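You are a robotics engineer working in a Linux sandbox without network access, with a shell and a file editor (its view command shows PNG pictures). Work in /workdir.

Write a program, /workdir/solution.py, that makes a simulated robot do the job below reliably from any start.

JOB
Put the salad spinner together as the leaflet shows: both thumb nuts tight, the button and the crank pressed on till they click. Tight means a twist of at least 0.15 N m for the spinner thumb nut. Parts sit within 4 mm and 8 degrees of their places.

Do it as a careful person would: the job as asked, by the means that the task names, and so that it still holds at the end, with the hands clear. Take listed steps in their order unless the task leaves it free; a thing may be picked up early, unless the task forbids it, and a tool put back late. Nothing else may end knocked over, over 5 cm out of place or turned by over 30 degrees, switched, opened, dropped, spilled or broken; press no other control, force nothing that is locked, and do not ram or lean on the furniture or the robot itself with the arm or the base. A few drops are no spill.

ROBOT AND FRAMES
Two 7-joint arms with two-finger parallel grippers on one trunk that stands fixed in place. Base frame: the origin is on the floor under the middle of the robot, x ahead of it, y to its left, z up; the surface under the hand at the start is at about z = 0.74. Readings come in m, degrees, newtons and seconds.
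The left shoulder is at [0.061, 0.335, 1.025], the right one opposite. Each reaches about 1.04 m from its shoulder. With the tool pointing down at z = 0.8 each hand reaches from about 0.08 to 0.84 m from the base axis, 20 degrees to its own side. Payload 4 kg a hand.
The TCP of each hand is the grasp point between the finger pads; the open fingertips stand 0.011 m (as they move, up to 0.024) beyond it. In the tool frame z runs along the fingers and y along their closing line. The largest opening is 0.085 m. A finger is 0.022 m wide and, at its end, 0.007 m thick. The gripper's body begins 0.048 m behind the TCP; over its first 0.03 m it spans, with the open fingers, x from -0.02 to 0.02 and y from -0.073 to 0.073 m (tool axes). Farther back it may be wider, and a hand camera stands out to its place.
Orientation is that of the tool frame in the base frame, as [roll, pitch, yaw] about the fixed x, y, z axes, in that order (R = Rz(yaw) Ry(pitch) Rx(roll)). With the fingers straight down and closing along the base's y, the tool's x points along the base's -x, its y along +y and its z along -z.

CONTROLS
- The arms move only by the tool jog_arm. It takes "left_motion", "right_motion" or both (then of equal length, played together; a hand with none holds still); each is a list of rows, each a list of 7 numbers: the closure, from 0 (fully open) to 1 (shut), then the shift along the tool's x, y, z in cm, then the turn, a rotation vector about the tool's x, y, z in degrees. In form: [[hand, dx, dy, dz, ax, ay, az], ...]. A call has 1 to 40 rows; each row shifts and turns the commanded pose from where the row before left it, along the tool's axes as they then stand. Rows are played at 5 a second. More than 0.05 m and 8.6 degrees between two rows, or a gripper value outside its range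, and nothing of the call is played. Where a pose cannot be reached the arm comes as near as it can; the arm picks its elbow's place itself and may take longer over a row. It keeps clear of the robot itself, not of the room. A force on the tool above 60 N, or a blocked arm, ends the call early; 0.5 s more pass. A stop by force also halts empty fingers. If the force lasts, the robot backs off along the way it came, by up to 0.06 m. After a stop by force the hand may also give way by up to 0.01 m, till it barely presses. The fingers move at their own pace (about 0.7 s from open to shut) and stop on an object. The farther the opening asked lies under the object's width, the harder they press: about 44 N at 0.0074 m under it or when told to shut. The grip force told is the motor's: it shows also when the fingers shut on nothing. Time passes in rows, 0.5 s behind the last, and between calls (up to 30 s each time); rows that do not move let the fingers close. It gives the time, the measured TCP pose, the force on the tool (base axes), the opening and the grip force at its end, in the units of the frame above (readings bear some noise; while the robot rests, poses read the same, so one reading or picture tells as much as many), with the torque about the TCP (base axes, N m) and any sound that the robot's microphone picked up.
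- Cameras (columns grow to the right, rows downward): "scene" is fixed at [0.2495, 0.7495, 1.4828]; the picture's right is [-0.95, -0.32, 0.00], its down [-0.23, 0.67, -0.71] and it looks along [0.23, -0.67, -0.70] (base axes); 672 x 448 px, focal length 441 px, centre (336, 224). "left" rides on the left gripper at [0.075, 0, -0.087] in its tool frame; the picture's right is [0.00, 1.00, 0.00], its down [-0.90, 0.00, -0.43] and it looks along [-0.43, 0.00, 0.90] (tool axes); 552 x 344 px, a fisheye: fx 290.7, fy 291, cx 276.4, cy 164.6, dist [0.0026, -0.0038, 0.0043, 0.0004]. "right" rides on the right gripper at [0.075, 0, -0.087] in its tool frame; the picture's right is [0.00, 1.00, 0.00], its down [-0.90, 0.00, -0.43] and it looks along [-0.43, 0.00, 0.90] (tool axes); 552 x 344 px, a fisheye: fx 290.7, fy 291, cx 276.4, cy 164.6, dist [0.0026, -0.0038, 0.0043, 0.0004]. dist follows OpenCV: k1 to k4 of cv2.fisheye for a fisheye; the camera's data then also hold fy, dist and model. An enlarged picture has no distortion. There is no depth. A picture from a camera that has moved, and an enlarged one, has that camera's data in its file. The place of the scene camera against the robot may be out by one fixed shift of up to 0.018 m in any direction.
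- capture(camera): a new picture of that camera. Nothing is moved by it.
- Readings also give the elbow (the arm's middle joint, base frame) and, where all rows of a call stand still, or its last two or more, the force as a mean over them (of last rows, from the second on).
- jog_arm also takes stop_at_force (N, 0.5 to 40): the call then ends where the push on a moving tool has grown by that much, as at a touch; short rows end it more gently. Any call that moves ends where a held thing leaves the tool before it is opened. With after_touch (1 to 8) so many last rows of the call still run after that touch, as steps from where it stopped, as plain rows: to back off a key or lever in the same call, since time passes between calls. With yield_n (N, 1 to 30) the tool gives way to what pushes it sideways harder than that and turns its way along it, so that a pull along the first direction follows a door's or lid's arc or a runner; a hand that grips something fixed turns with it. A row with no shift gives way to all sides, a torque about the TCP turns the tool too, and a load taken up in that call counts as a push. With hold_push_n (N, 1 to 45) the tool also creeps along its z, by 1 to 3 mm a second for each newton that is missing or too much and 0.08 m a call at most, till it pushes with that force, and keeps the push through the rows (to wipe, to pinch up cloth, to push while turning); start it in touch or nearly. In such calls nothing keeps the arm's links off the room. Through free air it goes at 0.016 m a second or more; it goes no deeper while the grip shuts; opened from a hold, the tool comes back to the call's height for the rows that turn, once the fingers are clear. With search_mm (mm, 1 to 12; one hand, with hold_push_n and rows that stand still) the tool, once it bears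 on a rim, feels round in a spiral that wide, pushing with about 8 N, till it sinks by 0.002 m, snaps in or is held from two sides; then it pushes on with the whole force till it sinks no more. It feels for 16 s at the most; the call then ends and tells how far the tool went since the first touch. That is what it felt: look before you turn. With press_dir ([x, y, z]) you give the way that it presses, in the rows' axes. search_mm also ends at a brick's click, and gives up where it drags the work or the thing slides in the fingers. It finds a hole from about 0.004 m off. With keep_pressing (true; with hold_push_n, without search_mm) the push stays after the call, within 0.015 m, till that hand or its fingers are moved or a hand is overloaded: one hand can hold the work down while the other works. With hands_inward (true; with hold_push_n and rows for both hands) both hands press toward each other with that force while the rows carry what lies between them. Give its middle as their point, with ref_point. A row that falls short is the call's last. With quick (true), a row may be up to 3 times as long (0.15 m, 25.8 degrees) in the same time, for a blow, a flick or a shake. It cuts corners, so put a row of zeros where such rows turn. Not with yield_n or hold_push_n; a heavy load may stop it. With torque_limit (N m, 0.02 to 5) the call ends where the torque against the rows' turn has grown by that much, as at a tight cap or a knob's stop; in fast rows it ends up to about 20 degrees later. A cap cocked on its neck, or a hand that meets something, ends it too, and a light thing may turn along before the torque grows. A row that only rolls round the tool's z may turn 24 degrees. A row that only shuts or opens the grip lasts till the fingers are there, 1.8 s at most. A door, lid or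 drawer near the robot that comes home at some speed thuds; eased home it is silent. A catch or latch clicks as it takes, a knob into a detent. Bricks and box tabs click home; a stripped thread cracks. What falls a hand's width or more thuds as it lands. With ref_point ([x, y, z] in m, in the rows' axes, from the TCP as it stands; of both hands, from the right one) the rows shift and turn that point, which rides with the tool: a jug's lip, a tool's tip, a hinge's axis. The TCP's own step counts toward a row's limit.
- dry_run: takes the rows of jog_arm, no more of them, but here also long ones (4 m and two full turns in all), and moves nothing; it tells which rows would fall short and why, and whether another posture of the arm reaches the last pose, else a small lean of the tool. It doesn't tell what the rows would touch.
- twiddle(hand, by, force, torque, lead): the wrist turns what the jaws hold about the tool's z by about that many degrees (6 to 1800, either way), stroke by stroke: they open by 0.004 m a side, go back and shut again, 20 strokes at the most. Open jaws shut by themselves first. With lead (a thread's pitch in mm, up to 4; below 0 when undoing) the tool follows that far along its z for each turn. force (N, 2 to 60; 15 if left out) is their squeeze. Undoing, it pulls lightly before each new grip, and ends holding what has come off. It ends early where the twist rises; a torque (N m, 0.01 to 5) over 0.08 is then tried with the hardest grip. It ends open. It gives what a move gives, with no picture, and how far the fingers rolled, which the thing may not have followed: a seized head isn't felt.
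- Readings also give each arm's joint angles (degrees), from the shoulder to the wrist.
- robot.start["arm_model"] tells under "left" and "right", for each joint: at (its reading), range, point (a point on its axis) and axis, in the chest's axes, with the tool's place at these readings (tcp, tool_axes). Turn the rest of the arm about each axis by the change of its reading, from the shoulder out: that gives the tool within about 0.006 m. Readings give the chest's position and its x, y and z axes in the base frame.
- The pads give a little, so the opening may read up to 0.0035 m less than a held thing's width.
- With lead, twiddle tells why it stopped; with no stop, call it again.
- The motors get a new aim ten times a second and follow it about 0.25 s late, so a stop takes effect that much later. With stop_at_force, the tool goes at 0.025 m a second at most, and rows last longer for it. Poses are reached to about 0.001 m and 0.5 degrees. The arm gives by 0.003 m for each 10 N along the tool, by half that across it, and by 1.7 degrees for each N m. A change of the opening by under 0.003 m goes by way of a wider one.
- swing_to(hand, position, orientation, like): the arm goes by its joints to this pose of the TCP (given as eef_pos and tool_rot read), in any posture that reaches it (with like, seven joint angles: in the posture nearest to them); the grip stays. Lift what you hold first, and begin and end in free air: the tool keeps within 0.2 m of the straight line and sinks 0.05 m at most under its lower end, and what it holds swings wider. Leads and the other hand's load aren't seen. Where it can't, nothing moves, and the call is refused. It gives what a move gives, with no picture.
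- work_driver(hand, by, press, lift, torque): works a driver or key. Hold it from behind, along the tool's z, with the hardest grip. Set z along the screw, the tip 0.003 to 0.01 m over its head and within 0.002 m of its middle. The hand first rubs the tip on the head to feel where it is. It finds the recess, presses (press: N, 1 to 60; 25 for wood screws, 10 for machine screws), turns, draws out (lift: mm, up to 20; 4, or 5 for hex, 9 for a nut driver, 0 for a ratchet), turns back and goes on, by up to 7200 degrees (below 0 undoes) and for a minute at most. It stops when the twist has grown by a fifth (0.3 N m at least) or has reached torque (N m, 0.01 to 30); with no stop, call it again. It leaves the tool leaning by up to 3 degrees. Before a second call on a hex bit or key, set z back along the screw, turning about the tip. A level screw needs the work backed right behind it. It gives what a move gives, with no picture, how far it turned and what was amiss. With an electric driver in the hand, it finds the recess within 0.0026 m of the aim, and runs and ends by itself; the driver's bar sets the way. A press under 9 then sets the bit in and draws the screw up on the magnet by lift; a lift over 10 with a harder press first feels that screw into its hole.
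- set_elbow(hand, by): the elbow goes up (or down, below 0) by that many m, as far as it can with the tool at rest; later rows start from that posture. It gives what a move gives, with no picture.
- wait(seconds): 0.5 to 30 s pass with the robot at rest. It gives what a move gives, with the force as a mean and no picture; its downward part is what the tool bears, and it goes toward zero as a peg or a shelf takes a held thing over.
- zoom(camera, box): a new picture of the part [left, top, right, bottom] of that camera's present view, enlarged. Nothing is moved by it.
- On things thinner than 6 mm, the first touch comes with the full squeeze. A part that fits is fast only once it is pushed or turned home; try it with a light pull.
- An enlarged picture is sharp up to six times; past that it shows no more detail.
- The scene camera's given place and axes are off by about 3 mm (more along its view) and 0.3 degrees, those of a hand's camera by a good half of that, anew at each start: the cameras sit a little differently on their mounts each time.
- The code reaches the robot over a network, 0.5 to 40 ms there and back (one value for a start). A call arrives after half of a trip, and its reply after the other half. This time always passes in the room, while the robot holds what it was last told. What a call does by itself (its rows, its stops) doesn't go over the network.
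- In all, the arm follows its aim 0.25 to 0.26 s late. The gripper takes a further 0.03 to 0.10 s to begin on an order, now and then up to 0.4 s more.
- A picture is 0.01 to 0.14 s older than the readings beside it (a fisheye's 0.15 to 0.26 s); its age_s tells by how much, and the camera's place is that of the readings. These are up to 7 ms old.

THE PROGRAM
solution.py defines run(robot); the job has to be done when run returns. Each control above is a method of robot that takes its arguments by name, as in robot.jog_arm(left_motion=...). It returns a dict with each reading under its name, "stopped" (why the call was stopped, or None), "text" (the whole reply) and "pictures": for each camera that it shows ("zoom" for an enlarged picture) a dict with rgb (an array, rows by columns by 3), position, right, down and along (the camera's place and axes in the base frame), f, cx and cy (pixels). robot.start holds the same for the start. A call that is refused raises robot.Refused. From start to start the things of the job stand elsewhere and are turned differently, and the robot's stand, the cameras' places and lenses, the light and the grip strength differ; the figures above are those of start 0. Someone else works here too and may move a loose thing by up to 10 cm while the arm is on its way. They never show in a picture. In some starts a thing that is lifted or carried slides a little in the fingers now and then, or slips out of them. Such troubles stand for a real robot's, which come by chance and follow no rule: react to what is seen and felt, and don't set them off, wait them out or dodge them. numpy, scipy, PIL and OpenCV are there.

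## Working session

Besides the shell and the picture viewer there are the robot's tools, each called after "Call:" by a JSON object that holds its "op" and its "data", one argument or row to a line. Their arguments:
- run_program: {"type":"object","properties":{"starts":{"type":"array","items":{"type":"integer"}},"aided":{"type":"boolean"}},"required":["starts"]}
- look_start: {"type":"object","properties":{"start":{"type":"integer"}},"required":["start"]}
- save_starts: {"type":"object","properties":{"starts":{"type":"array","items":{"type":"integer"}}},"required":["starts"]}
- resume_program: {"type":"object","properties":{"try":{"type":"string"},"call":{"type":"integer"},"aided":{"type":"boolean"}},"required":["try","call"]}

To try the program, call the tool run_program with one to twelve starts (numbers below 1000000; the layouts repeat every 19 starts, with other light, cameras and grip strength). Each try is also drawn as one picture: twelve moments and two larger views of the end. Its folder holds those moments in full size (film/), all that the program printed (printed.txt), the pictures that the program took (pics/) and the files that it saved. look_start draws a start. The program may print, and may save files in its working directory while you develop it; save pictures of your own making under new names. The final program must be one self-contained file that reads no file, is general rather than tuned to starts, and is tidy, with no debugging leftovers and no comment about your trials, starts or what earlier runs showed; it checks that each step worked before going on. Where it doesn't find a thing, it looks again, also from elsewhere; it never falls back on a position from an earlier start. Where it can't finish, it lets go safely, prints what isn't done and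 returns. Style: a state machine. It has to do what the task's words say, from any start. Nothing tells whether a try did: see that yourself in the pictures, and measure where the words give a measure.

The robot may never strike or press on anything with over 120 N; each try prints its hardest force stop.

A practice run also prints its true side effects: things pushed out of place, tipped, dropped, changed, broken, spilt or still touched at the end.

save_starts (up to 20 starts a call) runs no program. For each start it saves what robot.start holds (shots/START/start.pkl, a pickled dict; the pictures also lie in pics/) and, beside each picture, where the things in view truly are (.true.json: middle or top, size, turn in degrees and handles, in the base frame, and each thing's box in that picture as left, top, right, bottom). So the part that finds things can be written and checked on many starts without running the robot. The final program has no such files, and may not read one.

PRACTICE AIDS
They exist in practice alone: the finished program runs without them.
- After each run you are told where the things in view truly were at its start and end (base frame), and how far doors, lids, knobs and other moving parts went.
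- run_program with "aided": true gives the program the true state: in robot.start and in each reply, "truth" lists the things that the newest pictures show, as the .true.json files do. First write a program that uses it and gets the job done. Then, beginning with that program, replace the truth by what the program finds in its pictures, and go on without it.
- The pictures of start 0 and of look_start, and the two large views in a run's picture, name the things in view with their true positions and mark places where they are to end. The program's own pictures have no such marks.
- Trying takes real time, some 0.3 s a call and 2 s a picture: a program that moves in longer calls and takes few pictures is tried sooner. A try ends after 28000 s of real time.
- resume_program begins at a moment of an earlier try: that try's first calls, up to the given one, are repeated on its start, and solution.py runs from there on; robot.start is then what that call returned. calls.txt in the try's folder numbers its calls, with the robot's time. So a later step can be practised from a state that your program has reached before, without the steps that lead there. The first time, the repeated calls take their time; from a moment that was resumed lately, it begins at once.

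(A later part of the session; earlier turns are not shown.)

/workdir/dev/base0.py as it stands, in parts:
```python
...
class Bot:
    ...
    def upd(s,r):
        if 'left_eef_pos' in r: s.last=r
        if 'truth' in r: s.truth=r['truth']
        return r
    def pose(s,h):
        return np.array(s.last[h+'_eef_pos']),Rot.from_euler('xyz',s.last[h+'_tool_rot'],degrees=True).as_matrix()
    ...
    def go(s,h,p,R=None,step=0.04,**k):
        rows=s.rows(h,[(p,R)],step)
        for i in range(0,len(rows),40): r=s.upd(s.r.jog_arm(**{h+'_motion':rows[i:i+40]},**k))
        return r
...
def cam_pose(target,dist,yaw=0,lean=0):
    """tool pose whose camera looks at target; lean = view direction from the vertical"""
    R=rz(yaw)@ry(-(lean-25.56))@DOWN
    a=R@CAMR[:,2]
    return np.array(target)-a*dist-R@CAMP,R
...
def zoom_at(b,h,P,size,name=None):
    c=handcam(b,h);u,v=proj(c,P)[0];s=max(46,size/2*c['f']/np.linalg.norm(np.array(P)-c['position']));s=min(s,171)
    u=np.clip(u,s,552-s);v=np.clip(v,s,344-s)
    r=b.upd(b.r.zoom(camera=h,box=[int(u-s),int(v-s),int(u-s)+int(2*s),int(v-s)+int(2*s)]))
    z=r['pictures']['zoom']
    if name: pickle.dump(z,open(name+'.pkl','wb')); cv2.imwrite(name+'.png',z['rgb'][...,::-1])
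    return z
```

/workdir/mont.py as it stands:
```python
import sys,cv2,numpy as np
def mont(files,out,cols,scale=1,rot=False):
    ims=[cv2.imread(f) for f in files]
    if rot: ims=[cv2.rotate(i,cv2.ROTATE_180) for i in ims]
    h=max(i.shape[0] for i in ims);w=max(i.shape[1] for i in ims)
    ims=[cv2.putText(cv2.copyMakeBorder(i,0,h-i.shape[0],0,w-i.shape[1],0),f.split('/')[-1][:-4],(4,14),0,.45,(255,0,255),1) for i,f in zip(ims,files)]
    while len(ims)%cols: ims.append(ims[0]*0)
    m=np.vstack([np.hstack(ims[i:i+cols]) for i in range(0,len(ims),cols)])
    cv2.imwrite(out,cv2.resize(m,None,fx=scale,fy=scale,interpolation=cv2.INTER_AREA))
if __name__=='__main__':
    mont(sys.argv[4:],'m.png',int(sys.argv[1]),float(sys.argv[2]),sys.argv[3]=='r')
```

```bash
cd /workdir; ls runs; cat runs/005*/printed.txt; head -1 runs/006*/printed.txt; tail -1 runs/006*/printed.txt; python3 mont.py 3 1 r runs/005*/grip*.png runs/005*/tips.png
```

```text
002_start0
003_start0
004_start0
005_start0
005_start19
/workdir/runs/005_start0 True 1797875872.6104054
(2.2, [0.5202, 0.1895, 0.7999], [-179.9, -0.1, -179.9], [-0.4, 0.3, 0.2], 0.0854, 0.1, None)
(3.2, [0.52, 0.1896, 0.7998], [180.0, 0.0, 180.0], [-0.4, -0.5, -0.3], 0.0854, 0.2, None)
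(4.2, [0.52, 0.1896, 0.7998], [180.0, 0.0, 180.0], [-0.2, 0.0, -0.5], 0.0854, 0.1, None)
g 0 (4.9, [0.52, 0.1896, 0.7998], [180.0, 0.0, -179.9], [0.0, 0.1, 0.0], 0.0854, 0.0, None)
(10.7, [0.5197, 0.1901, 0.7585], [180.0, 0.0, -179.9], [0.0, -0.3, 0.0], 0.0854, 0.3, "stopped in row 23 (left hand): the force on the tool changed by as much as was asked; the commanded pose now lies on the row's line, as far along as the tool got")
(11.7, [0.5198, 0.1901, 0.7585], [180.0, 0.0, 180.0], [0.2, -0.1, -0.6], 0.0854, 0.1, None)
g 0.3 (13.5, [0.5198, 0.1896, 0.8003], [180.0, 0.1, -179.9], [-0.3, -0.3, 0.9], 0.0593, 0.1, None)
(17.6, [0.5198, 0.1901, 0.7669], [180.0, 0.0, -179.9], [-1.1, 1.2, 1.3], 0.0593, 0.0, "stopped in row 15 (left hand): the force on the tool changed by as much as was asked; the commanded pose now lies on the row's line, as far along as the tool got")
(18.7, [0.5198, 0.1902, 0.767], [180.0, 0.1, -179.9], [1.2, -0.3, -0.1], 0.0593, 0.1, None)
g 0.5 (20.3, [0.5214, 0.1904, 0.7996], [-179.8, -0.3, 179.6], [0.0, 0.3, -0.6], 0.0423, 0.0, None)
(23.8, [0.5194, 0.19, 0.77], [180.0, 0.1, -179.9], [-0.5, -0.1, 0.4], 0.0423, 0.1, "stopped in row 11 (left hand): the force on the tool changed by as much as was asked; the commanded pose now lies on the row's line, as far along as the tool got")
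(24.8, [0.5194, 0.1899, 0.77], [180.0, 0.2, -179.9], [0.5, 0.7, 0.0], 0.0423, 0.0, None)
g 0.7 (26.6, [0.5192, 0.1901, 0.7998], [179.7, 0.0, -179.9], [0.4, -0.4, 0.2], 0.0251, 0.1, None)
(29.8, [0.5202, 0.1899, 0.7718], [-179.8, -0.1, -179.9], [0.1, -0.1, 1.5], 0.0251, 0.0, "stopped in row 10 (left hand): the force on the tool changed by as much as was asked; the commanded pose now lies on the row's line, as far along as the tool got")
(30.8, [0.5202, 0.1899, 0.7718], [-179.8, 0.0, -179.9], [-0.2, 0.3, 0.1], 0.0251, 0.0, None)
g 0.85 (32.5, [0.5201, 0.1891, 0.799], [179.8, 0.0, 179.7], [0.5, 0.5, -0.4], 0.0126, 0.0, None)
(36.0, [0.5201, 0.1907, 0.7723], [-179.7, -0.1, -179.9], [0.7, -0.4, 0.9], 0.0126, 0.1, "stopped in row 10 (left hand): the force on the tool changed by as much as was asked; the commanded pose now lies on the row's line, as far along as the tool got")
(37.0, [0.5202, 0.1907, 0.7723], [-179.7, 0.0, -179.9], [0.3, 0.3, 0.6], 0.0126, 0.1, None)
g 1 (38.6, [0.5198, 0.1906, 0.8006], [179.8, -0.1, -179.9], [-0.2, 0.2, 0.0], 0.0, 31.8, None)
(41.3, [0.52, 0.1893, 0.7718], [179.8, -0.1, -179.9], [0.1, -0.2, 1.0], 0.0, 32.3, "stopped in row 7 (left hand): the force on the tool changed by as much as was asked; the commanded pose now lies on the row's line, as far along as the tool got")
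(42.3, [0.5201, 0.1892, 0.7718], [179.8, -0.1, -179.9], [0.3, -0.1, 1.0], 0.0, 32.1, None)
time: 41.3
left_eef_pos: [0.52, 0.1893, 0.7718]
left_tool_rot: [179.8, -0.1, -179.9]
left_force: [0.1, -0.2, 1.0]
left_moment: [0.0, 0.02, 0.0]
left_finger_gap: 0.0
left_gripper_force: 32.3
left_joint angles: [4.3, 45.7, -19.9, 98.2, 22.4, 40.3, 143.8]
left_elbow: [0.3585, 0.3117, 1.3195]
right_eef_pos: [0.4933, -0.2286, 1.0567]
right_tool_rot: [180.0, 0.1, 180.0]
right_force: [-0.1, 0.0, -0.1]
right_moment: [0.02, 0.01, 0.02]
right_finger_gap: 0.0848
right_gripper_force: 0.0
right_joint angles: [-25.8, 32.6, -67.3, 80.2, 29.9, 86.4, 140.1]
right_elbow: [0.2563, -0.4357, 1.3851]
left joints allow a turn about the tool's z of: [60.0, -360.0]
chest position: [-0.0001, 0.0001, 1.0248]
chest axes: [[1.0, 0.0, 0.0], [0.0, 1.0, 0.0], [0.0, 0.0, 1.0]]
stopped in row 7 (left hand): the force on the tool changed by as much as was asked; the commanded pose now lies on the row's line, as far along as the tool got
0.9 (44.0, [0.5203, 0.1896, 0.7995], [-179.7, 0.1, 179.7], [0.8, 0.2, -0.7], 0.008, 0.1, None)
0.8 (44.9, [0.5203, 0.1896, 0.7995], [-179.7, 0.1, 179.7], [0.8, 0.4, 1.3], 0.0167, 0.0, None)
0.75 (45.6, [0.5203, 0.1896, 0.7995], [-179.7, 0.1, 179.7], [0.5, 0.6, -0.9], 0.0208, 0.0, None)
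0.6 (46.5, [0.5203, 0.1896, 0.7995], [-179.7, 0.1, 179.7], [0.3, -0.1, -0.2], 0.0342, 0.1, None)
0.4 (47.6, [0.5203, 0.1896, 0.7995], [-179.7, 0.1, 179.7], [-0.2, 0.0, -0.1], 0.0507, 0.1, None)
0.2 (48.5, [0.5203, 0.1896, 0.7995], [-179.7, 0.1, 179.7], [0.4, -0.2, -0.1], 0.0677, 0.1, None)
0.1 (49.5, [0.5203, 0.1896, 0.7995], [-179.7, 0.1, 179.7], [0.8, -0.3, -0.1], 0.0769, 0.0, None)
(58.4, [0.5002, -0.1389, 1.0737], [173.8, 44.5, -104.3], [-0.6, 0.3, -0.2], 0.0848, 0.1, None) [0.4662, -0.4451, 0.9944]
126.88731932640076
/workdir/runs/005_start19 True 1797875872.611207
(2.0, [0.5203, 0.1902, 0.8002], [-179.9, -0.1, -179.9], [-0.7, 0.0, -0.8], 0.0853, 0.1, None)
(3.0, [0.5198, 0.1901, 0.8006], [-180.0, 0.0, -180.0], [0.4, 0.8, 0.1], 0.0853, 0.0, None)
(4.0, [0.5198, 0.1901, 0.8006], [-180.0, 0.0, -179.9], [-0.4, 0.7, 0.6], 0.0853, 0.0, None)
g 0 (4.7, [0.5198, 0.1901, 0.8006], [-180.0, 0.0, -180.0], [-0.7, 0.2, 0.0], 0.0853, 0.2, None)
(10.4, [0.5196, 0.1897, 0.7587], [-180.0, 0.0, -179.9], [-0.2, -0.2, 0.6], 0.0853, 0.5, "stopped in row 22 (left hand): the force on the tool changed by as much as was asked; the commanded pose now lies on the row's line, as far along as the tool got")
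(11.5, [0.5196, 0.1896, 0.7587], [-180.0, 0.0, -180.0], [-0.1, 0.5, 0.5], 0.0853, 0.5, None)
g 0.3 (13.3, [0.5199, 0.1906, 0.8003], [-180.0, 0.1, -179.9], [0.1, -0.1, -1.0], 0.059, 0.0, None)
(17.1, [0.52, 0.19, 0.7669], [-180.0, 0.1, -179.9], [0.6, -0.4, 0.5], 0.059, 0.1, "stopped in row 13 (left hand): the force on the tool changed by as much as was asked; the commanded pose now lies on the row's line, as far along as the tool got")
(18.1, [0.52, 0.1899, 0.7669], [-180.0, 0.1, -179.9], [0.4, -0.1, 0.8], 0.059, 0.1, None)
g 0.5 (19.8, [0.5202, 0.1897, 0.7996], [180.0, -0.2, 179.9], [-0.4, -0.9, 0.6], 0.0426, 0.0, None)
(23.2, [0.5202, 0.1899, 0.77], [-179.9, -0.1, -180.0], [-0.1, -0.2, 0.6], 0.0426, 0.2, "stopped in row 11 (left hand): the force on the tool changed by as much as was asked; the commanded pose now lies on the row's line, as far along as the tool got")
(24.2, [0.5201, 0.1899, 0.77], [-179.9, -0.1, -180.0], [-0.1, -0.2, -0.4], 0.0426, 0.3, None)
g 0.7 (26.0, [0.5197, 0.1908, 0.8006], [-179.9, 0.0, -180.0], [-0.8, 0.0, 0.6], 0.025, 0.1, None)
(29.0, [0.5201, 0.1898, 0.7719], [179.6, 0.1, 180.0], [-0.2, -0.1, 1.1], 0.025, 0.1, "stopped in row 9 (left hand): the force on the tool changed by as much as was asked; the commanded pose now lies on the row's line, as far along as the tool got")
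(30.0, [0.5201, 0.1896, 0.7719], [179.6, 0.1, 180.0], [0.2, -0.4, 0.5], 0.025, 0.0, None)
g 0.85 (31.7, [0.5202, 0.1897, 0.8001], [-179.9, 0.2, -180.0], [-0.1, 0.0, 0.0], 0.0126, 0.1, None)
(34.4, [0.52, 0.1902, 0.772], [-179.9, -0.2, -180.0], [0.5, -0.8, 0.2], 0.0126, 0.1, "stopped in row 7 (left hand): the force on the tool changed by as much as was asked; the commanded pose now lies on the row's line, as far along as the tool got")
(35.4, [0.52, 0.1901, 0.772], [-179.9, -0.2, -180.0], [0.3, 0.2, -1.2], 0.0126, 0.0, None)
g 1 (37.1, [0.5202, 0.1901, 0.8003], [-179.9, -0.1, -180.0], [0.4, -0.2, 0.1], 0.0001, 24.1, None)
(40.0, [0.5205, 0.1901, 0.7719], [-179.9, -0.1, -180.0], [-0.8, -0.1, -0.2], 0.0001, 24.1, "stopped in row 8 (left hand): the force on the tool changed by as much as was asked; the commanded pose now lies on the row's line, as far along as the tool got")
(41.0, [0.5206, 0.19, 0.7719], [-179.9, -0.1, -180.0], [0.4, -0.7, 0.7], 0.0001, 24.1, None)
time: 40.0
left_eef_pos: [0.5205, 0.1901, 0.7719]
left_tool_rot: [-179.9, -0.1, -180.0]
left_force: [-0.8, -0.1, -0.2]
left_moment: [-0.01, -0.02, -0.01]
left_finger_gap: 0.0001
left_gripper_force: 24.1
left_joint angles: [3.7, 45.8, -20.5, 98.3, 22.7, 40.2, 143.9]
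left_elbow: [0.3591, 0.3149, 1.32]
right_eef_pos: [0.48, -0.2552, 1.0754]
right_tool_rot: [-180.0, 0.0, -180.0]
right_force: [0.5, 0.1, -0.7]
right_moment: [0.0, -0.04, -0.03]
right_finger_gap: 0.0851
right_gripper_force: 0.1
right_joint angles: [-33.5, 34.1, -77.6, 80.7, 33.2, 90.8, 138.9]
right_elbow: [0.2493, -0.465, 1.3789]
left joints allow a turn about the tool's z of: [60.0, -360.0]
chest position: [-0.0001, 0.0001, 1.025]
chest axes: [[1.0, 0.0, 0.0], [0.0, 1.0, 0.0], [0.0, 0.0, 1.0]]
stopped in row 8 (left hand): the force on the tool changed by as much as was asked; the commanded pose now lies on the row's line, as far along as the tool got
0.9 (42.6, [0.5195, 0.1904, 0.7997], [179.8, 0.3, -180.0], [0.0, 0.2, 0.2], 0.008, 0.1, None)
0.8 (43.6, [0.5196, 0.1904, 0.7998], [179.8, 0.3, -180.0], [0.3, -0.8, -0.7], 0.017, 0.1, None)
0.75 (44.5, [0.5196, 0.1904, 0.7998], [179.8, 0.3, -180.0], [0.1, -0.2, -0.4], 0.021, 0.0, None)
0.6 (45.4, [0.5196, 0.1904, 0.7999], [179.8, 0.3, -180.0], [-0.1, 0.2, -0.1], 0.0339, 0.1, None)
0.4 (46.3, [0.5196, 0.1904, 0.7998], [179.8, 0.3, -180.0], [0.1, -0.3, 0.2], 0.0508, 0.1, None)
0.2 (47.2, [0.5196, 0.1904, 0.7998], [179.8, 0.3, -180.0], [0.1, -0.1, 0.4], 0.0681, 0.0, None)
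0.1 (48.2, [0.5196, 0.1904, 0.7998], [179.8, 0.3, -180.0], [0.9, 0.6, 0.2], 0.077, 0.1, None)
(57.5, [0.4986, -0.1378, 1.0755], [174.5, 44.5, -103.9], [-0.2, 1.0, 0.1], 0.0851, 0.1, None) [0.4658, -0.4451, 0.9948]
124.37404870986938head: cannot open 'runs/006*/printed.txt' for reading: No such file or directory
tail: cannot open 'runs/006*/printed.txt' for reading: No such file or directory
```

View /workdir/m.png

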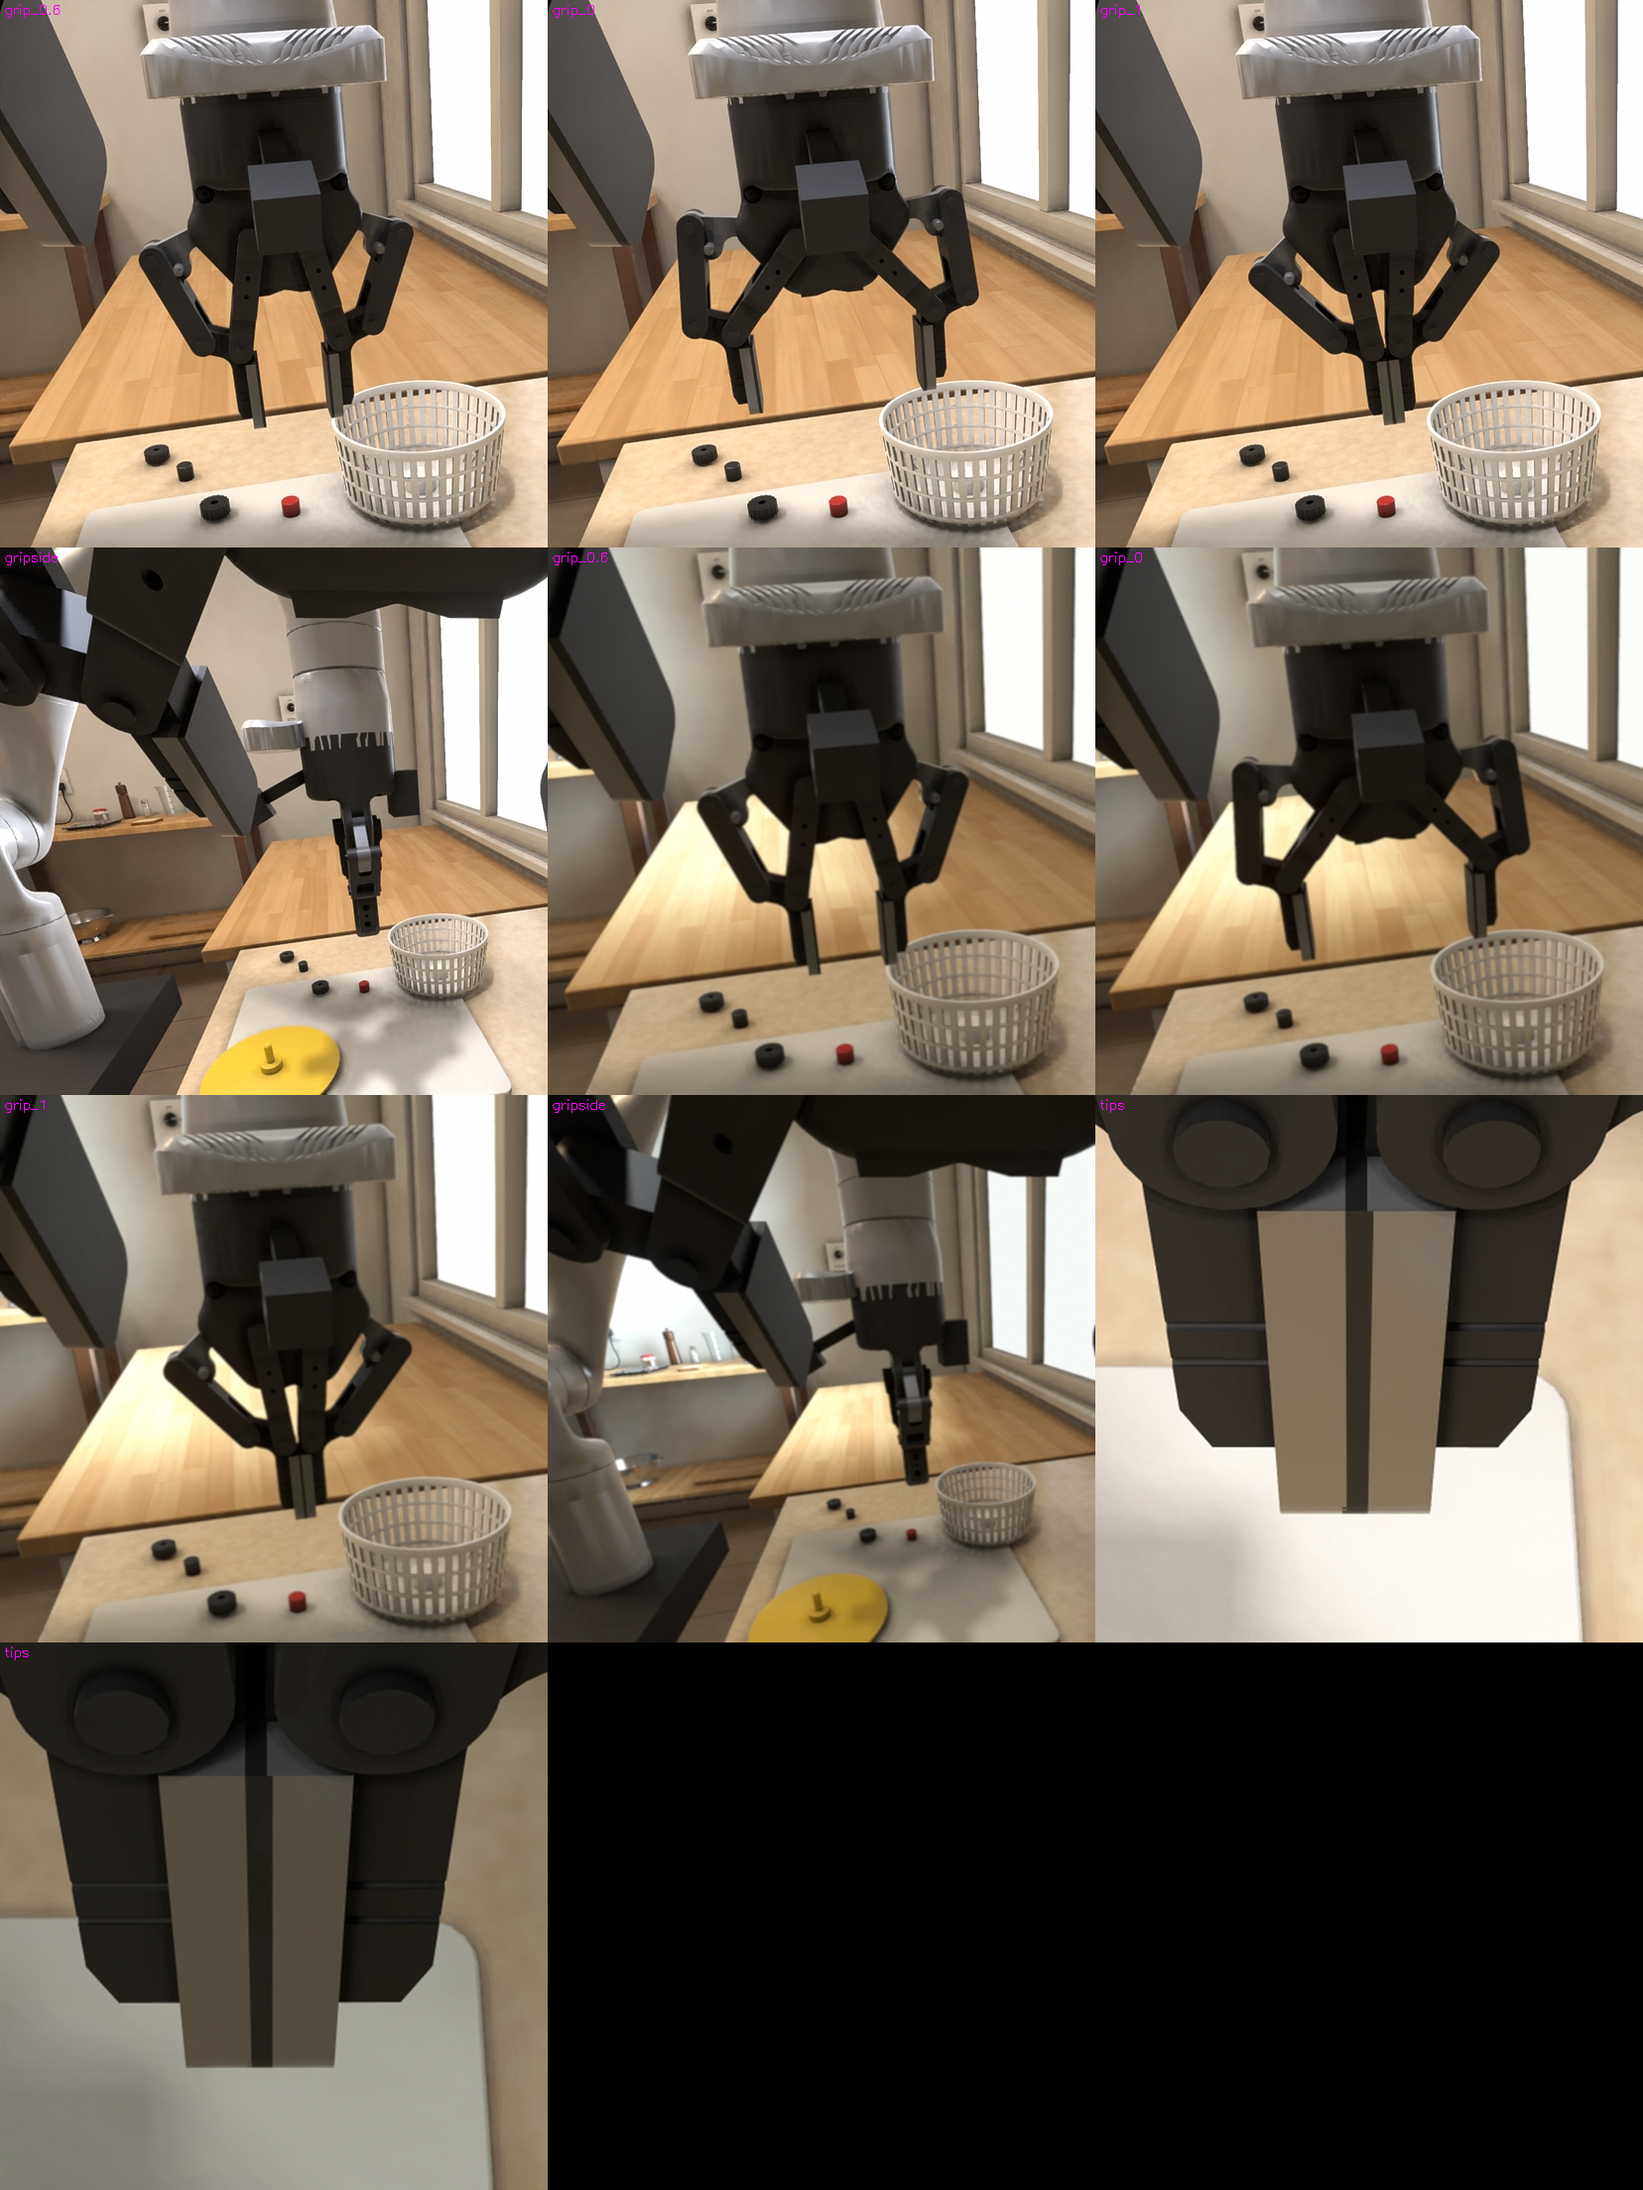

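```bash
cd /workdir; cat > dev/t4.py <<'EOF'
def run(robot):
    b=Bot(robot); T={}; t0=time.time()
    for t in b.truth: T[t['name']]=t
    def views(h,n,d,size,vs,off=(0,0,0),tag=''):
        c=np.array(T[n]['centre'])+off
        for yaw,lean in vs:
            p,R=cam_pose(c,d,yaw,lean)
            q,_=b.pose(h)
            if np.linalg.norm(q[:2]-p[:2])>.15: b.go(h,[q[0],q[1],max(q[2],.95)]); b.go(h,[p[0],p[1],max(p[2],.95)],R)
            r=b.go(h,p,R); b.upd(robot.wait(seconds=.5))
            if r['stopped']: print(n,r['stopped'])
            z=zoom_at(b,h,c,size,n.replace(' ','_')+tag+f'_{yaw}_{lean}')
            pickle.dump({k:v for k,v in b.last.items() if k!='pictures'},open(n.replace(' ','_')+tag+f'_{yaw}_{lean}.rd','wb'))
    b.go('left',[.4,.35,1.06])
    views('right','spinner lid',.24,.2,[(0,25),(0,0),(0,50),(-60,25),(-120,25),(-180,25),(-90,5),(-45,25)])
    views('right','spinner lid',.19,.13,[(0,25),(-90,25),(-170,25),(-90,5),(0,50)],tag='c')
    views('right','gear cover',.2,.17,[(0,25),(-90,25),(-170,25),(-90,5),(0,45)])
    views('right','blue idler gear',.2,.05,[(0,25),(-90,25),(-170,25),(-90,5),(0,45)])
    b.go('right',[.4,-.3,1.06],DOWN)
    views('left','drive disc',.24,.17,[(0,25),(0,0),(0,50),(60,25),(120,25),(170,25),(90,5)])
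    views('left','brake button',.17,.05,[(0,25),(90,25),(170,25),(90,5),(0,50)])
    print(time.time()-t0)
EOF
cat dev/base0.py dev/t4.py > solution.py
cat > dev/p1_geo.py <<'EOF'
import numpy as np
import cv2
from scipy.spatial import cKDTree
from scipy.spatial.transform import Rotation

MM = 0.001
UP = np.array([0.0, 0.0, 1.0])
DOWN = np.diag([-1.0, 1.0, -1.0])


# ---------------------------------------------------------------- geometry

def unit(v):
    v = np.asarray(v, float)
    return v / (np.linalg.norm(v, axis=-1, keepdims=True) + 1e-12)


def rot(vector):
    """Rotation matrix of a rotation vector (radians)."""
    return cv2.Rodrigues(np.asarray(vector, float))[0]


def rotvec(R):
    return Rotation.from_matrix(R).as_rotvec()


def about(axis, degrees):
    return rot(unit(axis) * np.radians(degrees))


def frame(R=None, p=(0, 0, 0)):
    T = np.eye(4)
    if R is not None:
        T[:3, :3] = R
    T[:3, 3] = p
    return T


def inv(T):
    return frame(T[:3, :3].T, -T[:3, :3].T @ T[:3, 3])


def apply(T, points):
    return np.asarray(points, float) @ T[:3, :3].T + T[:3, 3]


def shifted(T, by):
    return frame(T[:3, :3], T[:3, 3] + by)


def angle(a, b):
    return float(np.degrees(np.arccos(np.clip(unit(a) @ unit(b), -1, 1))))


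def tilt(T):
    return angle(T[:3, 2], UP)


def heading(v):
    return float(np.degrees(np.arctan2(v[1], v[0])))


def wrap(degrees):
    return (degrees + 180) % 360 - 180


def level(degrees):
    return np.array([np.cos(np.radians(degrees)), np.sin(np.radians(degrees)), 0.0])


def swing(a, b):
    """The shortest rotation that takes direction a to direction b."""
    axis = np.cross(a, b)
    if np.linalg.norm(axis) < 1e-9:
        axis = np.cross(a, [0.6, 0.8, 0.1])
    return about(axis, angle(a, b))


def span(a, b):
    """Distance of two points seen from above."""
    return float(np.hypot(a[0] - b[0], a[1] - b[1]))


def tool_down(yaw):
    return about(UP, yaw) @ DOWN


def circle(radius, z, at=(0, 0), count=48):
    a = np.arange(count) * 2 * np.pi / count
    return np.c_[at[0] + radius * np.cos(a), at[1] + radius * np.sin(a), np.full(count, z)]


class Turned:
    """A convex body of revolution, given by (radius, height) pairs in mm."""

    def __init__(self, profile, at=(0, 0), outline=True, colour=None):
        self.profile = np.array(profile, float) * MM
        self.at = np.array(at, float) * MM
        self.outline, self.colour = outline, colour
        self.radius = self.profile[:, 0].max()
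        count = 96 if self.radius > 0.03 else 36
        self.corners = np.vstack([circle(r, z, self.at, count) for r, z in self.profile])
        self.low, self.high = self.profile[:, 1].min(), self.profile[:, 1].max()

    def distance(self, P):
        radial = np.hypot(P[:, 0] - self.at[0], P[:, 1] - self.at[1])
        a = radial - np.interp(P[:, 2], self.profile[:, 1], self.profile[:, 0])
        b = np.maximum(self.low - P[:, 2], P[:, 2] - self.high)
        return np.hypot(np.maximum(a, 0), np.maximum(b, 0)) + np.minimum(np.maximum(a, b), 0)

    def hides(self, P, eye, margin):
        """Which of the points P this body hides from the eye."""
        d, q = eye - P, P[:, :2] - self.at
        a = (d[:, :2] ** 2).sum(1) + 1e-14
        b = (q * d[:, :2]).sum(1)
        root = b * b - a * ((q * q).sum(1) - (self.radius + margin) ** 2)
        s = np.sqrt(np.maximum(root, 0))
        dz = np.where(np.abs(d[:, 2]) < 1e-9, 1e-9, d[:, 2])
        t0, t1 = (self.low - margin - P[:, 2]) / dz, (self.high + margin - P[:, 2]) / dz
        enter = np.maximum.reduce([(-b - s) / a, np.minimum(t0, t1), np.zeros(len(P))])
        leave = np.minimum.reduce([(-b + s) / a, np.maximum(t0, t1), np.ones(len(P))])
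        return (root > 0) & (enter < leave)


class Block:
    """A box, given by its ranges along x, y and z in mm."""

    def __init__(self, xs, ys, zs, outline=True, colour=None):
        self.lo, self.hi = np.sort(np.array([xs, ys, zs], float) * MM, axis=1).T
        self.outline, self.colour = outline, colour
        self.corners = np.array([[x, y, z] for x in xs for y in ys for z in zs], float) * MM

    def distance(self, P):
        q = np.maximum(self.lo - P, P - self.hi)
        return np.linalg.norm(np.maximum(q, 0), axis=1) + np.minimum(q.max(1), 0)

    def hides(self, P, eye, margin):
        d = eye - P
        d = np.where(np.abs(d) < 1e-9, 1e-9, d)
        t0, t1 = (self.lo - margin - P) / d, (self.hi + margin - P) / d
        return np.maximum(np.minimum(t0, t1).max(1), 0) < np.minimum(np.maximum(t0, t1).min(1), 1)

    def skin(self, step):
        """Points on the box's faces."""
        ticks = [np.linspace(a, b, max(2, int((b - a) / step) + 2)) for a, b in zip(self.lo, self.hi)]
        P = np.stack(np.meshgrid(*ticks), -1).reshape(-1, 3)
        return P[((P == self.lo) | (P == self.hi)).any(1)]


def ring(radius, z, at=(0, 0)):
    """A circular edge that shows from above (mm)."""
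    return circle(radius * MM, z * MM, np.array(at) * MM, 96 if radius > 30 else 32)


def loop(*corners):
    return np.array(corners, float) * MM


def peg(radius, low, high, chamfer=0.0, at=(0, 0), **more):
    top = [(radius, high - chamfer), (radius - chamfer, high)] if chamfer else [(radius, high)]
    return Turned([(radius, low)] + top, at, **more)
EOF
```

```text
(no output)
```

Call:
{"op": "run_program", "data": {
  "starts": [0],
  "aided": true
}}

```text
start 0: the program ran to its end; ended at 130 s after 111 calls; force stops 0; side effects: none; picture: runs/006_start0/film.png
truly, at the start (base frame, m): spinner bowl middle [0.384, -0.075, 0.79], turned 1.0 degrees; pivot bush middle [0.398, 0.403, 0.748], turned 71.0 degrees; spinner basket middle [0.615, 0.295, 0.787], turned 162.0 degrees; drive disc middle [0.377, 0.146, 0.769], turned 10.0 degrees; spinner lid middle [0.531, -0.295, 0.771], turned -90.0 degrees; red pinion middle [0.304, -0.538, 0.748], turned 22.0 degrees; blue idler gear middle [0.387, -0.219, 0.756], turned 62.0 degrees; orange crank gear middle [0.365, -0.492, 0.768], turned -144.0 degrees; brake plunger middle [0.573, -0.469, 0.766], turned -123.0 degrees; gear cover middle [0.405, -0.321, 0.759], turned -90.0 degrees; spinner thumb nut middle [0.366, 0.451, 0.747], turned 90.0 degrees; spinner thumb nut middle [0.43, 0.308, 0.755], turned -13.0 degrees; brake button middle [0.496, 0.292, 0.755], turned -62.0 degrees; spinner crank middle [0.493, -0.524, 0.757], turned 169.0 degrees; grey salad spinner board middle [0.471, -0.345, 0.752], turned -90.0 degrees; white salad spinner board middle [0.471, 0.205, 0.744], turned -90.0 degrees
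truly, at the end (base frame, m): spinner bowl middle [0.384, -0.075, 0.79], turned 1.0 degrees; pivot bush middle [0.398, 0.403, 0.748], turned 71.0 degrees; spinner basket middle [0.626, 0.302, 0.787], turned 154.0 degrees; drive disc middle [0.377, 0.146, 0.769], turned 10.0 degrees; spinner lid middle [0.531, -0.295, 0.771], turned -90.0 degrees; red pinion middle [0.304, -0.538, 0.748], turned 22.0 degrees; blue idler gear middle [0.387, -0.219, 0.756], turned 62.0 degrees; orange crank gear middle [0.365, -0.492, 0.768], turned -144.0 degrees; brake plunger middle [0.573, -0.469, 0.766], turned -123.0 degrees; gear cover middle [0.405, -0.321, 0.759], turned -90.0 degrees; spinner thumb nut middle [0.366, 0.451, 0.747], turned 90.0 degrees; spinner thumb nut middle [0.43, 0.308, 0.755], turned -13.0 degrees; brake button middle [0.496, 0.292, 0.755], turned -62.0 degrees; spinner crank middle [0.493, -0.524, 0.757], turned 169.0 degrees; white salad spinner board middle [0.471, 0.205, 0.744], turned -90.0 degrees; grey salad spinner board middle [0.471, -0.345, 0.752], turned -90.0 degrees
212.22049283981323
```

```bash
cd /workdir; cat > dev/p2_shapes.py <<'EOF'


# ---------------------------------------------------------------- the parts

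class Shape:
    """A rigid part: convex bodies, and edges that show on its upper side.

    Its frame has the origin in the middle of its foot and z along its axis, as it sits in the spinner.
    """

    def __init__(self, name, colour, bodies, edges=(), round_=True, under=()):
        self.name, self.colour, self.bodies, self.round = name, colour, bodies, round_
        self.edges = [(e, 1) for e in edges] + [(e, -1) for e in under]
        corners = np.vstack([b.corners for b in bodies] + list(edges))
        self.corners = corners
        self.height = corners[:, 2].max()
        self.middle = (corners.min(0) + corners.max(0)) / 2
        self.size = 2 * np.linalg.norm(corners - self.middle, axis=1).max()

    def centre(self, T):
        return apply(T, self.middle)

    def lowest(self, T):
        return apply(T, self.corners)[:, 2].min()


def make(name, p):
    S = Shape
    if name == 'button':
        return S(name, 'red', [peg(p['r'], 0, p['h'], p['c'])], [ring(p['r'] - p['c'], p['h'])])
    if name == 'bush':
        return S(name, 'dark', [peg(p['r'], 0, p['h'], p['c'])], [ring(p['r'] - p['c'], p['h'])])
    if name == 'nut':
        return S(name, 'dark', [peg(p['r'], 0, p['h'])], [ring(p['b'], p['h'])])
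    if name == 'plunger':
        return S(name, 'purple', [peg(p['r'], 0, p['h']), peg(p['r2'], p['h'], p['h2'], p['c'])])
    if name in ('blue', 'pinion'):
        return S(name, 'blue' if name == 'blue' else 'red', [peg(p['r'], 0, p['h']), peg(p['r2'], p['h'], p['h2'])], [ring(p['b'], p['h2'])])
    if name == 'orange':
        return S(name, 'orange', [peg(p['r'], 0, p['h']), peg(p['r2'], p['h'], p['h2']), peg(p['r3'], p['h2'], p['h3'], p['c'])])
    if name == 'disc':
        return S(name, 'yellow', [peg(p['r'], p['h0'], p['h']), peg(p['r2'], p['h'], p['h2']), peg(p['r3'], p['h2'], p['h3'], p['c'])])
    if name == 'lid':
        f = p['f']
        s1, s2 = (p['s1'], 0), (p['s2x'], p['s2y'])
        return S(name, 'green', [peg(p['pr'], f, p['ph'], at=s) for s in (s1, s2)] + [peg(p['sr'], p['ph'], p['sh'], p['sc'], at=s) for s in (s1, s2)]
                 + [peg(p['qr'], f, p['qh'], p['qc'], at=(x, 0)) for x in (p['q1'], p['q2'])] + [peg(p['kr'], f, p['kh'], at=(p['kx'], 0))],
                 [ring(p['R'], p['H']), ring(p['Ri'], p['H']), ring(p['b'], f), ring(p['ki'], p['kh'], (p['kx'], 0))], False)
    if name == 'cover':
        h = p['h']
        return S(name, 'white', [Block((p['x0'], p['x1']), (-p['w'], p['w']), (0, h), outline=False)],
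                 [loop((p['x0'], -p['w'], h), (p['x1'], -p['w'], h), (p['x1'], p['w'], h), (p['x0'], p['w'], h)),
                  ring(p['a'], h, (-58, 0)), ring(p['a'], h, (p['s2x'], p['s2y'])), ring(p['b'], h, (p['kx'], 0)), ring(p['c'], h, (p['q2'], 0))], False)
EOF
cat > dev/p3_vision.py <<'EOF'


# ---------------------------------------------------------------- pictures

class View:
    """One picture, with its camera's place corrected by that camera's calibration."""

    def __init__(self, picture, correction=None):
        self.rgb = np.ascontiguousarray(picture['rgb'], np.uint8)
        self.smooth = cv2.GaussianBlur(self.rgb.astype(np.float32), (0, 0), 0.9)
        axes = np.array([picture['right'], picture['down'], picture['along']], float).T
        u, _, vt = np.linalg.svd(axes)
        self.told = frame(u @ vt, picture['position'])
        self.place(np.eye(4) if correction is None else correction)
        self.f = np.array([picture['f'], picture.get('fy', picture['f'])], float)
        self.c = np.array([picture['cx'], picture['cy']], float) - 0.5
        self.dist = picture['dist'] if picture.get('model') == 'fisheye' else None
        self.height, self.width = self.rgb.shape[:2]
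        self.screens = []
        self.masks = {}

    def place(self, correction):
        self.T = self.told @ correction
        self.eye = self.T[:3, 3]

    def bend(self, t):
        k = self.dist
        return t * (1 + k[0] * t ** 2 + k[1] * t ** 4 + k[2] * t ** 6 + k[3] * t ** 8)

    def pixels(self, Q):
        """Pixels of points given in the camera's axes."""
        if self.dist is None:
            return Q[..., :2] / np.maximum(Q[..., 2:], 1e-3) * self.f + self.c
        r = np.hypot(Q[..., 0], Q[..., 1]) + 1e-12
        return Q[..., :2] * (self.bend(np.arctan2(r, Q[..., 2])) / r)[..., None] * self.f + self.c

    def project(self, P):
        return self.pixels((np.asarray(P, float) - self.eye) @ self.T[:3, :3])

    def ray(self, uv):
        q = (np.asarray(uv, float) - self.c) / self.f
        if self.dist is None:
            return unit(np.append(q, 1.0)) @ self.T[:3, :3].T
        r = np.linalg.norm(q) + 1e-12
        t = r * r / self.bend(r)
        return np.append(q / r * np.sin(t), np.cos(t)) @ self.T[:3, :3].T

    def on_level(self, uv, z):
        d = self.ray(uv)
        return self.eye + d * (z - self.eye[2]) / min(d[2], -1e-3)

    def scale(self, P):
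        """Pixels per metre at a point."""
        return self.f[0] / np.linalg.norm(P - self.eye)

    def inside(self, uv, margin=3):
        return ((uv > margin) & (uv < [self.width - 1 - margin, self.height - 1 - margin])).all(-1)

    def screened(self, P, margin=0.5 * MM):
        """Which world points the known things in front (the fingers, mostly) hide."""
        hidden = np.zeros(len(P), bool)
        for T, bodies in self.screens:
            back = inv(T)
            Q, eye = apply(back, P), apply(back, self.eye)
            for body in bodies:
                hidden |= body.hides(Q, eye, margin)
        return hidden

    def sample(self, image, uv):
        uv = uv.astype(np.float32)
        return cv2.remap(image, uv[..., 0], uv[..., 1], cv2.INTER_LINEAR, borderMode=cv2.BORDER_REPLICATE)


def along_loop(P, uv, spacing):
    """Evenly spaced points of a closed line, with their normals in the picture."""
    step, run = np.roll(uv, -1, 0) - uv, np.roll(P, -1, 0) - P
    length = np.linalg.norm(step, axis=1) + 1e-9
    ends = np.cumsum(length)
    count = int(np.clip(ends[-1] / spacing, 10, 220))
    s = (np.arange(count) + 0.5) * ends[-1] / count
    i = np.searchsorted(ends, s)
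    share = 1 - (ends[i] - s) / length[i]
    return P[i] + run[i] * share[:, None], step[i][:, ::-1] * [1, -1] / length[i, None]


def contour(shape, T, view, spacing=7.0, inner=True):
    """The edges of a shape that a view shows: points (shape's frame), outward normals, and which are outline."""
    to_camera = inv(view.T) @ T
    eye = inv(to_camera)[:3, 3]
    points, normals, owners = [], [], []
    for k, body in enumerate(shape.bodies):
        if body.outline:
            uv = view.pixels(apply(to_camera, body.corners))
            hull = cv2.convexHull(uv.astype(np.float32), returnPoints=False)[:, 0]
            P, n = along_loop(body.corners[hull], uv[hull], spacing)
            points.append(P), normals.append(n), owners.append(np.full(len(P), k))
    for edge, side in shape.edges if inner else ():
        if side * unit(eye - edge[0])[2] > 0.15:
            P, n = along_loop(edge, view.pixels(apply(to_camera, edge)), spacing)
            points.append(P), normals.append(n), owners.append(np.full(len(P), -1))
    if not points:
        return np.zeros((0, 3)), np.zeros((0, 2)), np.zeros(0, bool)
    P, n, owner = np.vstack(points), np.vstack(normals), np.concatenate(owners)
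    keep, outer = view.inside(view.pixels(apply(to_camera, P))), owner >= 0
    behind = P + unit(P - eye) * shape.size
    for k, body in enumerate(shape.bodies):
        keep &= (owner == k) | ~body.hides(P, eye, -0.15 * MM)
        outer &= (owner == k) | ~body.hides(behind, eye, -0.15 * MM)
    keep &= ~view.screened(apply(T, P))
    if not inner:
        keep &= outer
    return P[keep], n[keep], outer[keep]


def find_edges(view, uv, n, reach):
    """Along each normal: the offset (px) of the best edge within reach, and its contrast."""
    half = int(np.ceil(reach)) + 3
    s = np.arange(-half, half + 1.0)
    line = uv[:, None] + s[None, :, None] * n[:, None]
    side = n[:, None, ::-1] * [1.5, -1.5]
    profile = sum(view.sample(view.smooth, line + k * side) for k in (-1, 0, 1)) / 3
    profile = np.sqrt(profile + 10) * 20
    slope = np.linalg.norm(profile[:, 2:] - profile[:, :-2], axis=2)
    s = s[1:-1]
    peak = np.zeros_like(slope, bool)
    peak[:, 2:-2] = (slope[:, 2:-2] >= slope[:, 1:-3]) & (slope[:, 2:-2] > slope[:, 3:-1])
    score = peak * slope * np.exp(-0.7 * (s / reach) ** 2)
    i = np.clip(score.argmax(1), 2, len(s) - 3)
    rows = np.arange(len(uv))
    a, b, c = slope[rows, i - 1], slope[rows, i], slope[rows, i + 1]
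    offset = s[i] + np.clip(0.5 * (a - c) / np.minimum(a - 2 * b + c, -1e-6), -0.5, 0.5)
    return offset, b * (score.max(1) > 0)


def moved(T, pivot, x):
    """T turned about a world point by x[3:] and shifted by x[:3]."""
    R = rot(x[3:])
    return frame(R, pivot - R @ pivot + x[:3]) @ T


def edge_rows(view, P, n, pivot):
    """How world points move along their normals in a view (m) for a small shift and a turn about pivot."""
    uv = view.project(P)
    slope = np.stack([((view.project(P + 1e-5 * e) - uv) * n).sum(1) / 1e-5 for e in np.eye(3)], 1)
    slope /= view.scale(pivot)
    return np.c_[slope, np.cross(P - pivot, slope)]


def edge_terms(shape, T, view, reach):
    """Rows, residuals (m) and weights that pull a shape's edges onto those of a view."""
    pivot = shape.centre(T)
    P, n, _ = contour(shape, T, view)
    if len(P) == 0:
        return np.zeros((0, 6)), np.zeros(0), np.zeros(0)
    P = apply(T, P)
    scale = view.scale(pivot)
    offset, contrast = find_edges(view, view.project(P), n, max(reach * scale, 2.0))
    return edge_rows(view, P, n, pivot), offset / scale, np.clip((contrast - 3) / 15, 0, 1)
EOF
cat > dev/lib.py <<'EOF'
import sys,glob,pickle,json,os,time
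sys.path.insert(0,'/workdir')
src=''.join(open(f).read() for f in sorted(glob.glob('/workdir/dev/p[0-9]*.py')))
open('/tmp/all.py','w').write(src)
exec(compile(src,'/tmp/all.py','exec'))
np.set_printoptions(precision=3,suppress=True,linewidth=200)
def draw(view,items,inner=True):
    im=view.rgb[...,::-1].copy()
    for shape,T in items:
        P,n,o=contour(shape,T,view,6,inner)
        for (u,v),k in zip(view.project(apply(T,P)),o): cv2.circle(im,(int(u*16),int(v*16)),12,(255,0,255) if k else (255,255,0),-1,cv2.LINE_AA,4)
    return im
def sheet(ims,cols=3,scale=1,out='/workdir/m.png'):
    h=max(i.shape[0] for i in ims);w=max(i.shape[1] for i in ims)
    ims=[cv2.copyMakeBorder(i,0,h-i.shape[0],0,w-i.shape[1],0) for i in ims]
    while len(ims)%cols: ims.append(ims[0]*0)
    m=np.vstack([np.hstack(ims[i:i+cols]) for i in range(0,len(ims),cols)])
    cv2.imwrite(out,cv2.resize(m,None,fx=scale,fy=scale,interpolation=cv2.INTER_AREA))
EOF
cat > dev/ba.py <<'EOF'
from lib import *
def ba(name,p,free,files,T,C,fitC=True,perview=False,reaches=(3,2,1.5,1,.7,.5,.4,.3,.3,.3),fixT=None,show=True):
    views=[View(pickle.load(open(f,'rb')),C) for f in files]; own=[np.zeros(3) for v in views]
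    for reach in reaches:
        sh=make(name,p); rows=[];res=[];ws=[];ids=[]
        alt=[make(name,dict(p,**{k:p[k]+.05})) for k in free]
        for j,v in enumerate(views):
            v.place(C@frame(None,own[j]))
            P,n,_=contour(sh,T,v); W=apply(T,P); pv=sh.centre(T); sc=v.scale(pv); uv=v.project(W)
            off,con=find_edges(v,uv,n,max(2,reach*MM*sc))
            A=edge_rows(v,W,n,pv); B=-edge_rows(v,W,n,v.eye)*v.scale(v.eye+[0,0,1e-3])/sc
            B=np.c_[B[:,:3]@v.T[:3,:3],B[:,3:]@v.T[:3,:3]]
            S=np.zeros((len(P),len(free)))
            for k,s2 in enumerate(alt):
                P2,n2,_=contour(s2,T,v); u2=v.project(apply(T,P2)); d,i=cKDTree(u2).query(uv)
                P0,n0,_=contour(sh,T,v)
                S[:,k]=np.clip((((u2[i]-uv)*(n2[i]*np.sign((n2[i]*n).sum(1))[:,None]+n)/2).sum(1))/sc/.05*(d<5),-.0015,.0015)
            O=np.zeros((len(P),3*len(views))); O[:,3*j:3*j+3]=B[:,:3]
            rows.append(np.c_[A,B,S,O]);res.append(off/sc);ws.append(np.clip((con-3)/15,0,1));ids.append(np.full(len(P),j))
        A,r,w0,ids=np.vstack(rows),np.concatenate(res),np.concatenate(ws),np.concatenate(ids)
        sig=np.r_[[.01]*3,[.1]*3,([.01]*3+[.01]*3) if fitC else [1e-9]*6,[.3]*len(free),([.0002,.0002,.0001] if perview else [1e-9]*3)*len(views)]
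        if fixT is not None: sig[fixT]=1e-9
        x=np.zeros(A.shape[1])
        for it in range(5):
            w=w0/(1+((r-A@x)/(reach*MM*.4))**2)/(.3*MM)**2
            x=np.linalg.solve((A.T*w)@A+np.diag(1/sig**2),(A.T*w)@r)
        T=moved(T,pv,x[:6]); C=C@frame(rot(x[9:12]),x[6:9])
        for k,d in zip(free,x[12:]): p[k]+=d
        for j in range(len(views)): own[j]=own[j]+x[12+len(free)+3*j:][:3]
    print(name,'T',T[:3,3]*1e3,'tilt %.2f yaw %.2f'%(tilt(T),heading(T[:3,0])),'C',C[:3,3]*1e3,np.degrees(rotvec(C[:3,:3])))
    print({k:round(float(v),2) for k,v in p.items()})
    print('med',[round(float(np.median(abs(r[ids==j]))*1e3),3) for j in range(len(views))])
    if perview: print(np.array(own).T*1e3)
    if show: sheet([draw(v,[(make(name,p),T)]) for v in views[:6]])
    return T,C,p,views
if __name__=='__main__':
    R='/workdir/runs/006_start0/'
    p=dict(f=12,s1=-58,s2x=14,s2y=18,pr=4.3,ph=31,sr=3,sh=46,sc=1,qr=3,qh=27,qc=1,q1=22,q2=53,kr=9.4,kh=19,kx=-24,R=88,Ri=85,H=24,b=5.4,ki=7)
    T=frame(about(UP,-90),[.531,-.295,.748])
    fs=sorted(glob.glob(R+'spinner_lid*.pkl'))
    T,C,p,_=ba('lid',p,[k for k in p if k!='sh'],fs,T,np.eye(4),reaches=(4,3,3,2,2,1.5,1,1,.7,.5,.4,.3,.3))
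    ba('lid',p,[],fs,T,C,perview=True,reaches=(.5,.4,.3))
    pickle.dump(C,open('/workdir/dev/Cr.pk','wb'))
EOF
cd dev; time python3 ba.py
```

```text
lid T [ 532.956 -294.736  749.279] tilt 0.11 yaw -89.44 C [0. 0. 0.] [0. 0. 0.]
{'f': 9.8, 's1': -57.26, 's2x': 12.49, 's2y': 16.86, 'pr': 3.62, 'ph': 30.4, 'sr': 2.06, 'sh': 46.0, 'sc': -0.6, 'qr': 3.0, 'qh': 23.23, 'qc': 2.69, 'q1': 20.64, 'q2': 53.08, 'kr': 7.81, 'kh': 17.38, 'kx': -23.76, 'R': 85.55, 'Ri': 85.57, 'H': 23.12, 'b': 5.13, 'ki': 7.61}
med [0.668, 0.631, 0.476, 0.472, 0.199, 0.457, 0.493, 0.375, 0.399, 0.325, 0.26, 0.291, 0.194]
lid T [ 532.897 -294.744  749.367] tilt 0.10 yaw -89.45 C [0. 0. 0.] [0. 0. 0.]
{'f': 9.8, 's1': -57.26, 's2x': 12.49, 's2y': 16.86, 'pr': 3.62, 'ph': 30.4, 'sr': 2.06, 'sh': 46.0, 'sc': -0.6, 'qr': 3.0, 'qh': 23.23, 'qc': 2.69, 'q1': 20.64, 'q2': 53.08, 'kr': 7.81, 'kh': 17.38, 'kx': -23.76, 'R': 85.55, 'Ri': 85.57, 'H': 23.12, 'b': 5.13, 'ki': 7.61}
med [0.693, 0.609, 0.468, 0.46, 0.189, 0.437, 0.507, 0.4, 0.408, 0.372, 0.275, 0.308, 0.203]
[[0. 0. 0. 0. 0. 0. 0. 0. 0. 0. 0. 0. 0.]
 [0. 0. 0. 0. 0. 0. 0. 0. 0. 0. 0. 0. 0.]
 [0. 0. 0. 0. 0. 0. 0. 0. 0. 0. 0. 0. 0.]]/tmp/all.py:268: RuntimeWarning: divide by zero encountered in scalar divide
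  return self.f[0] / np.linalg.norm(P - self.eye)

real	0m47.133s
user	0m48.622s
sys	0m0.655s
```

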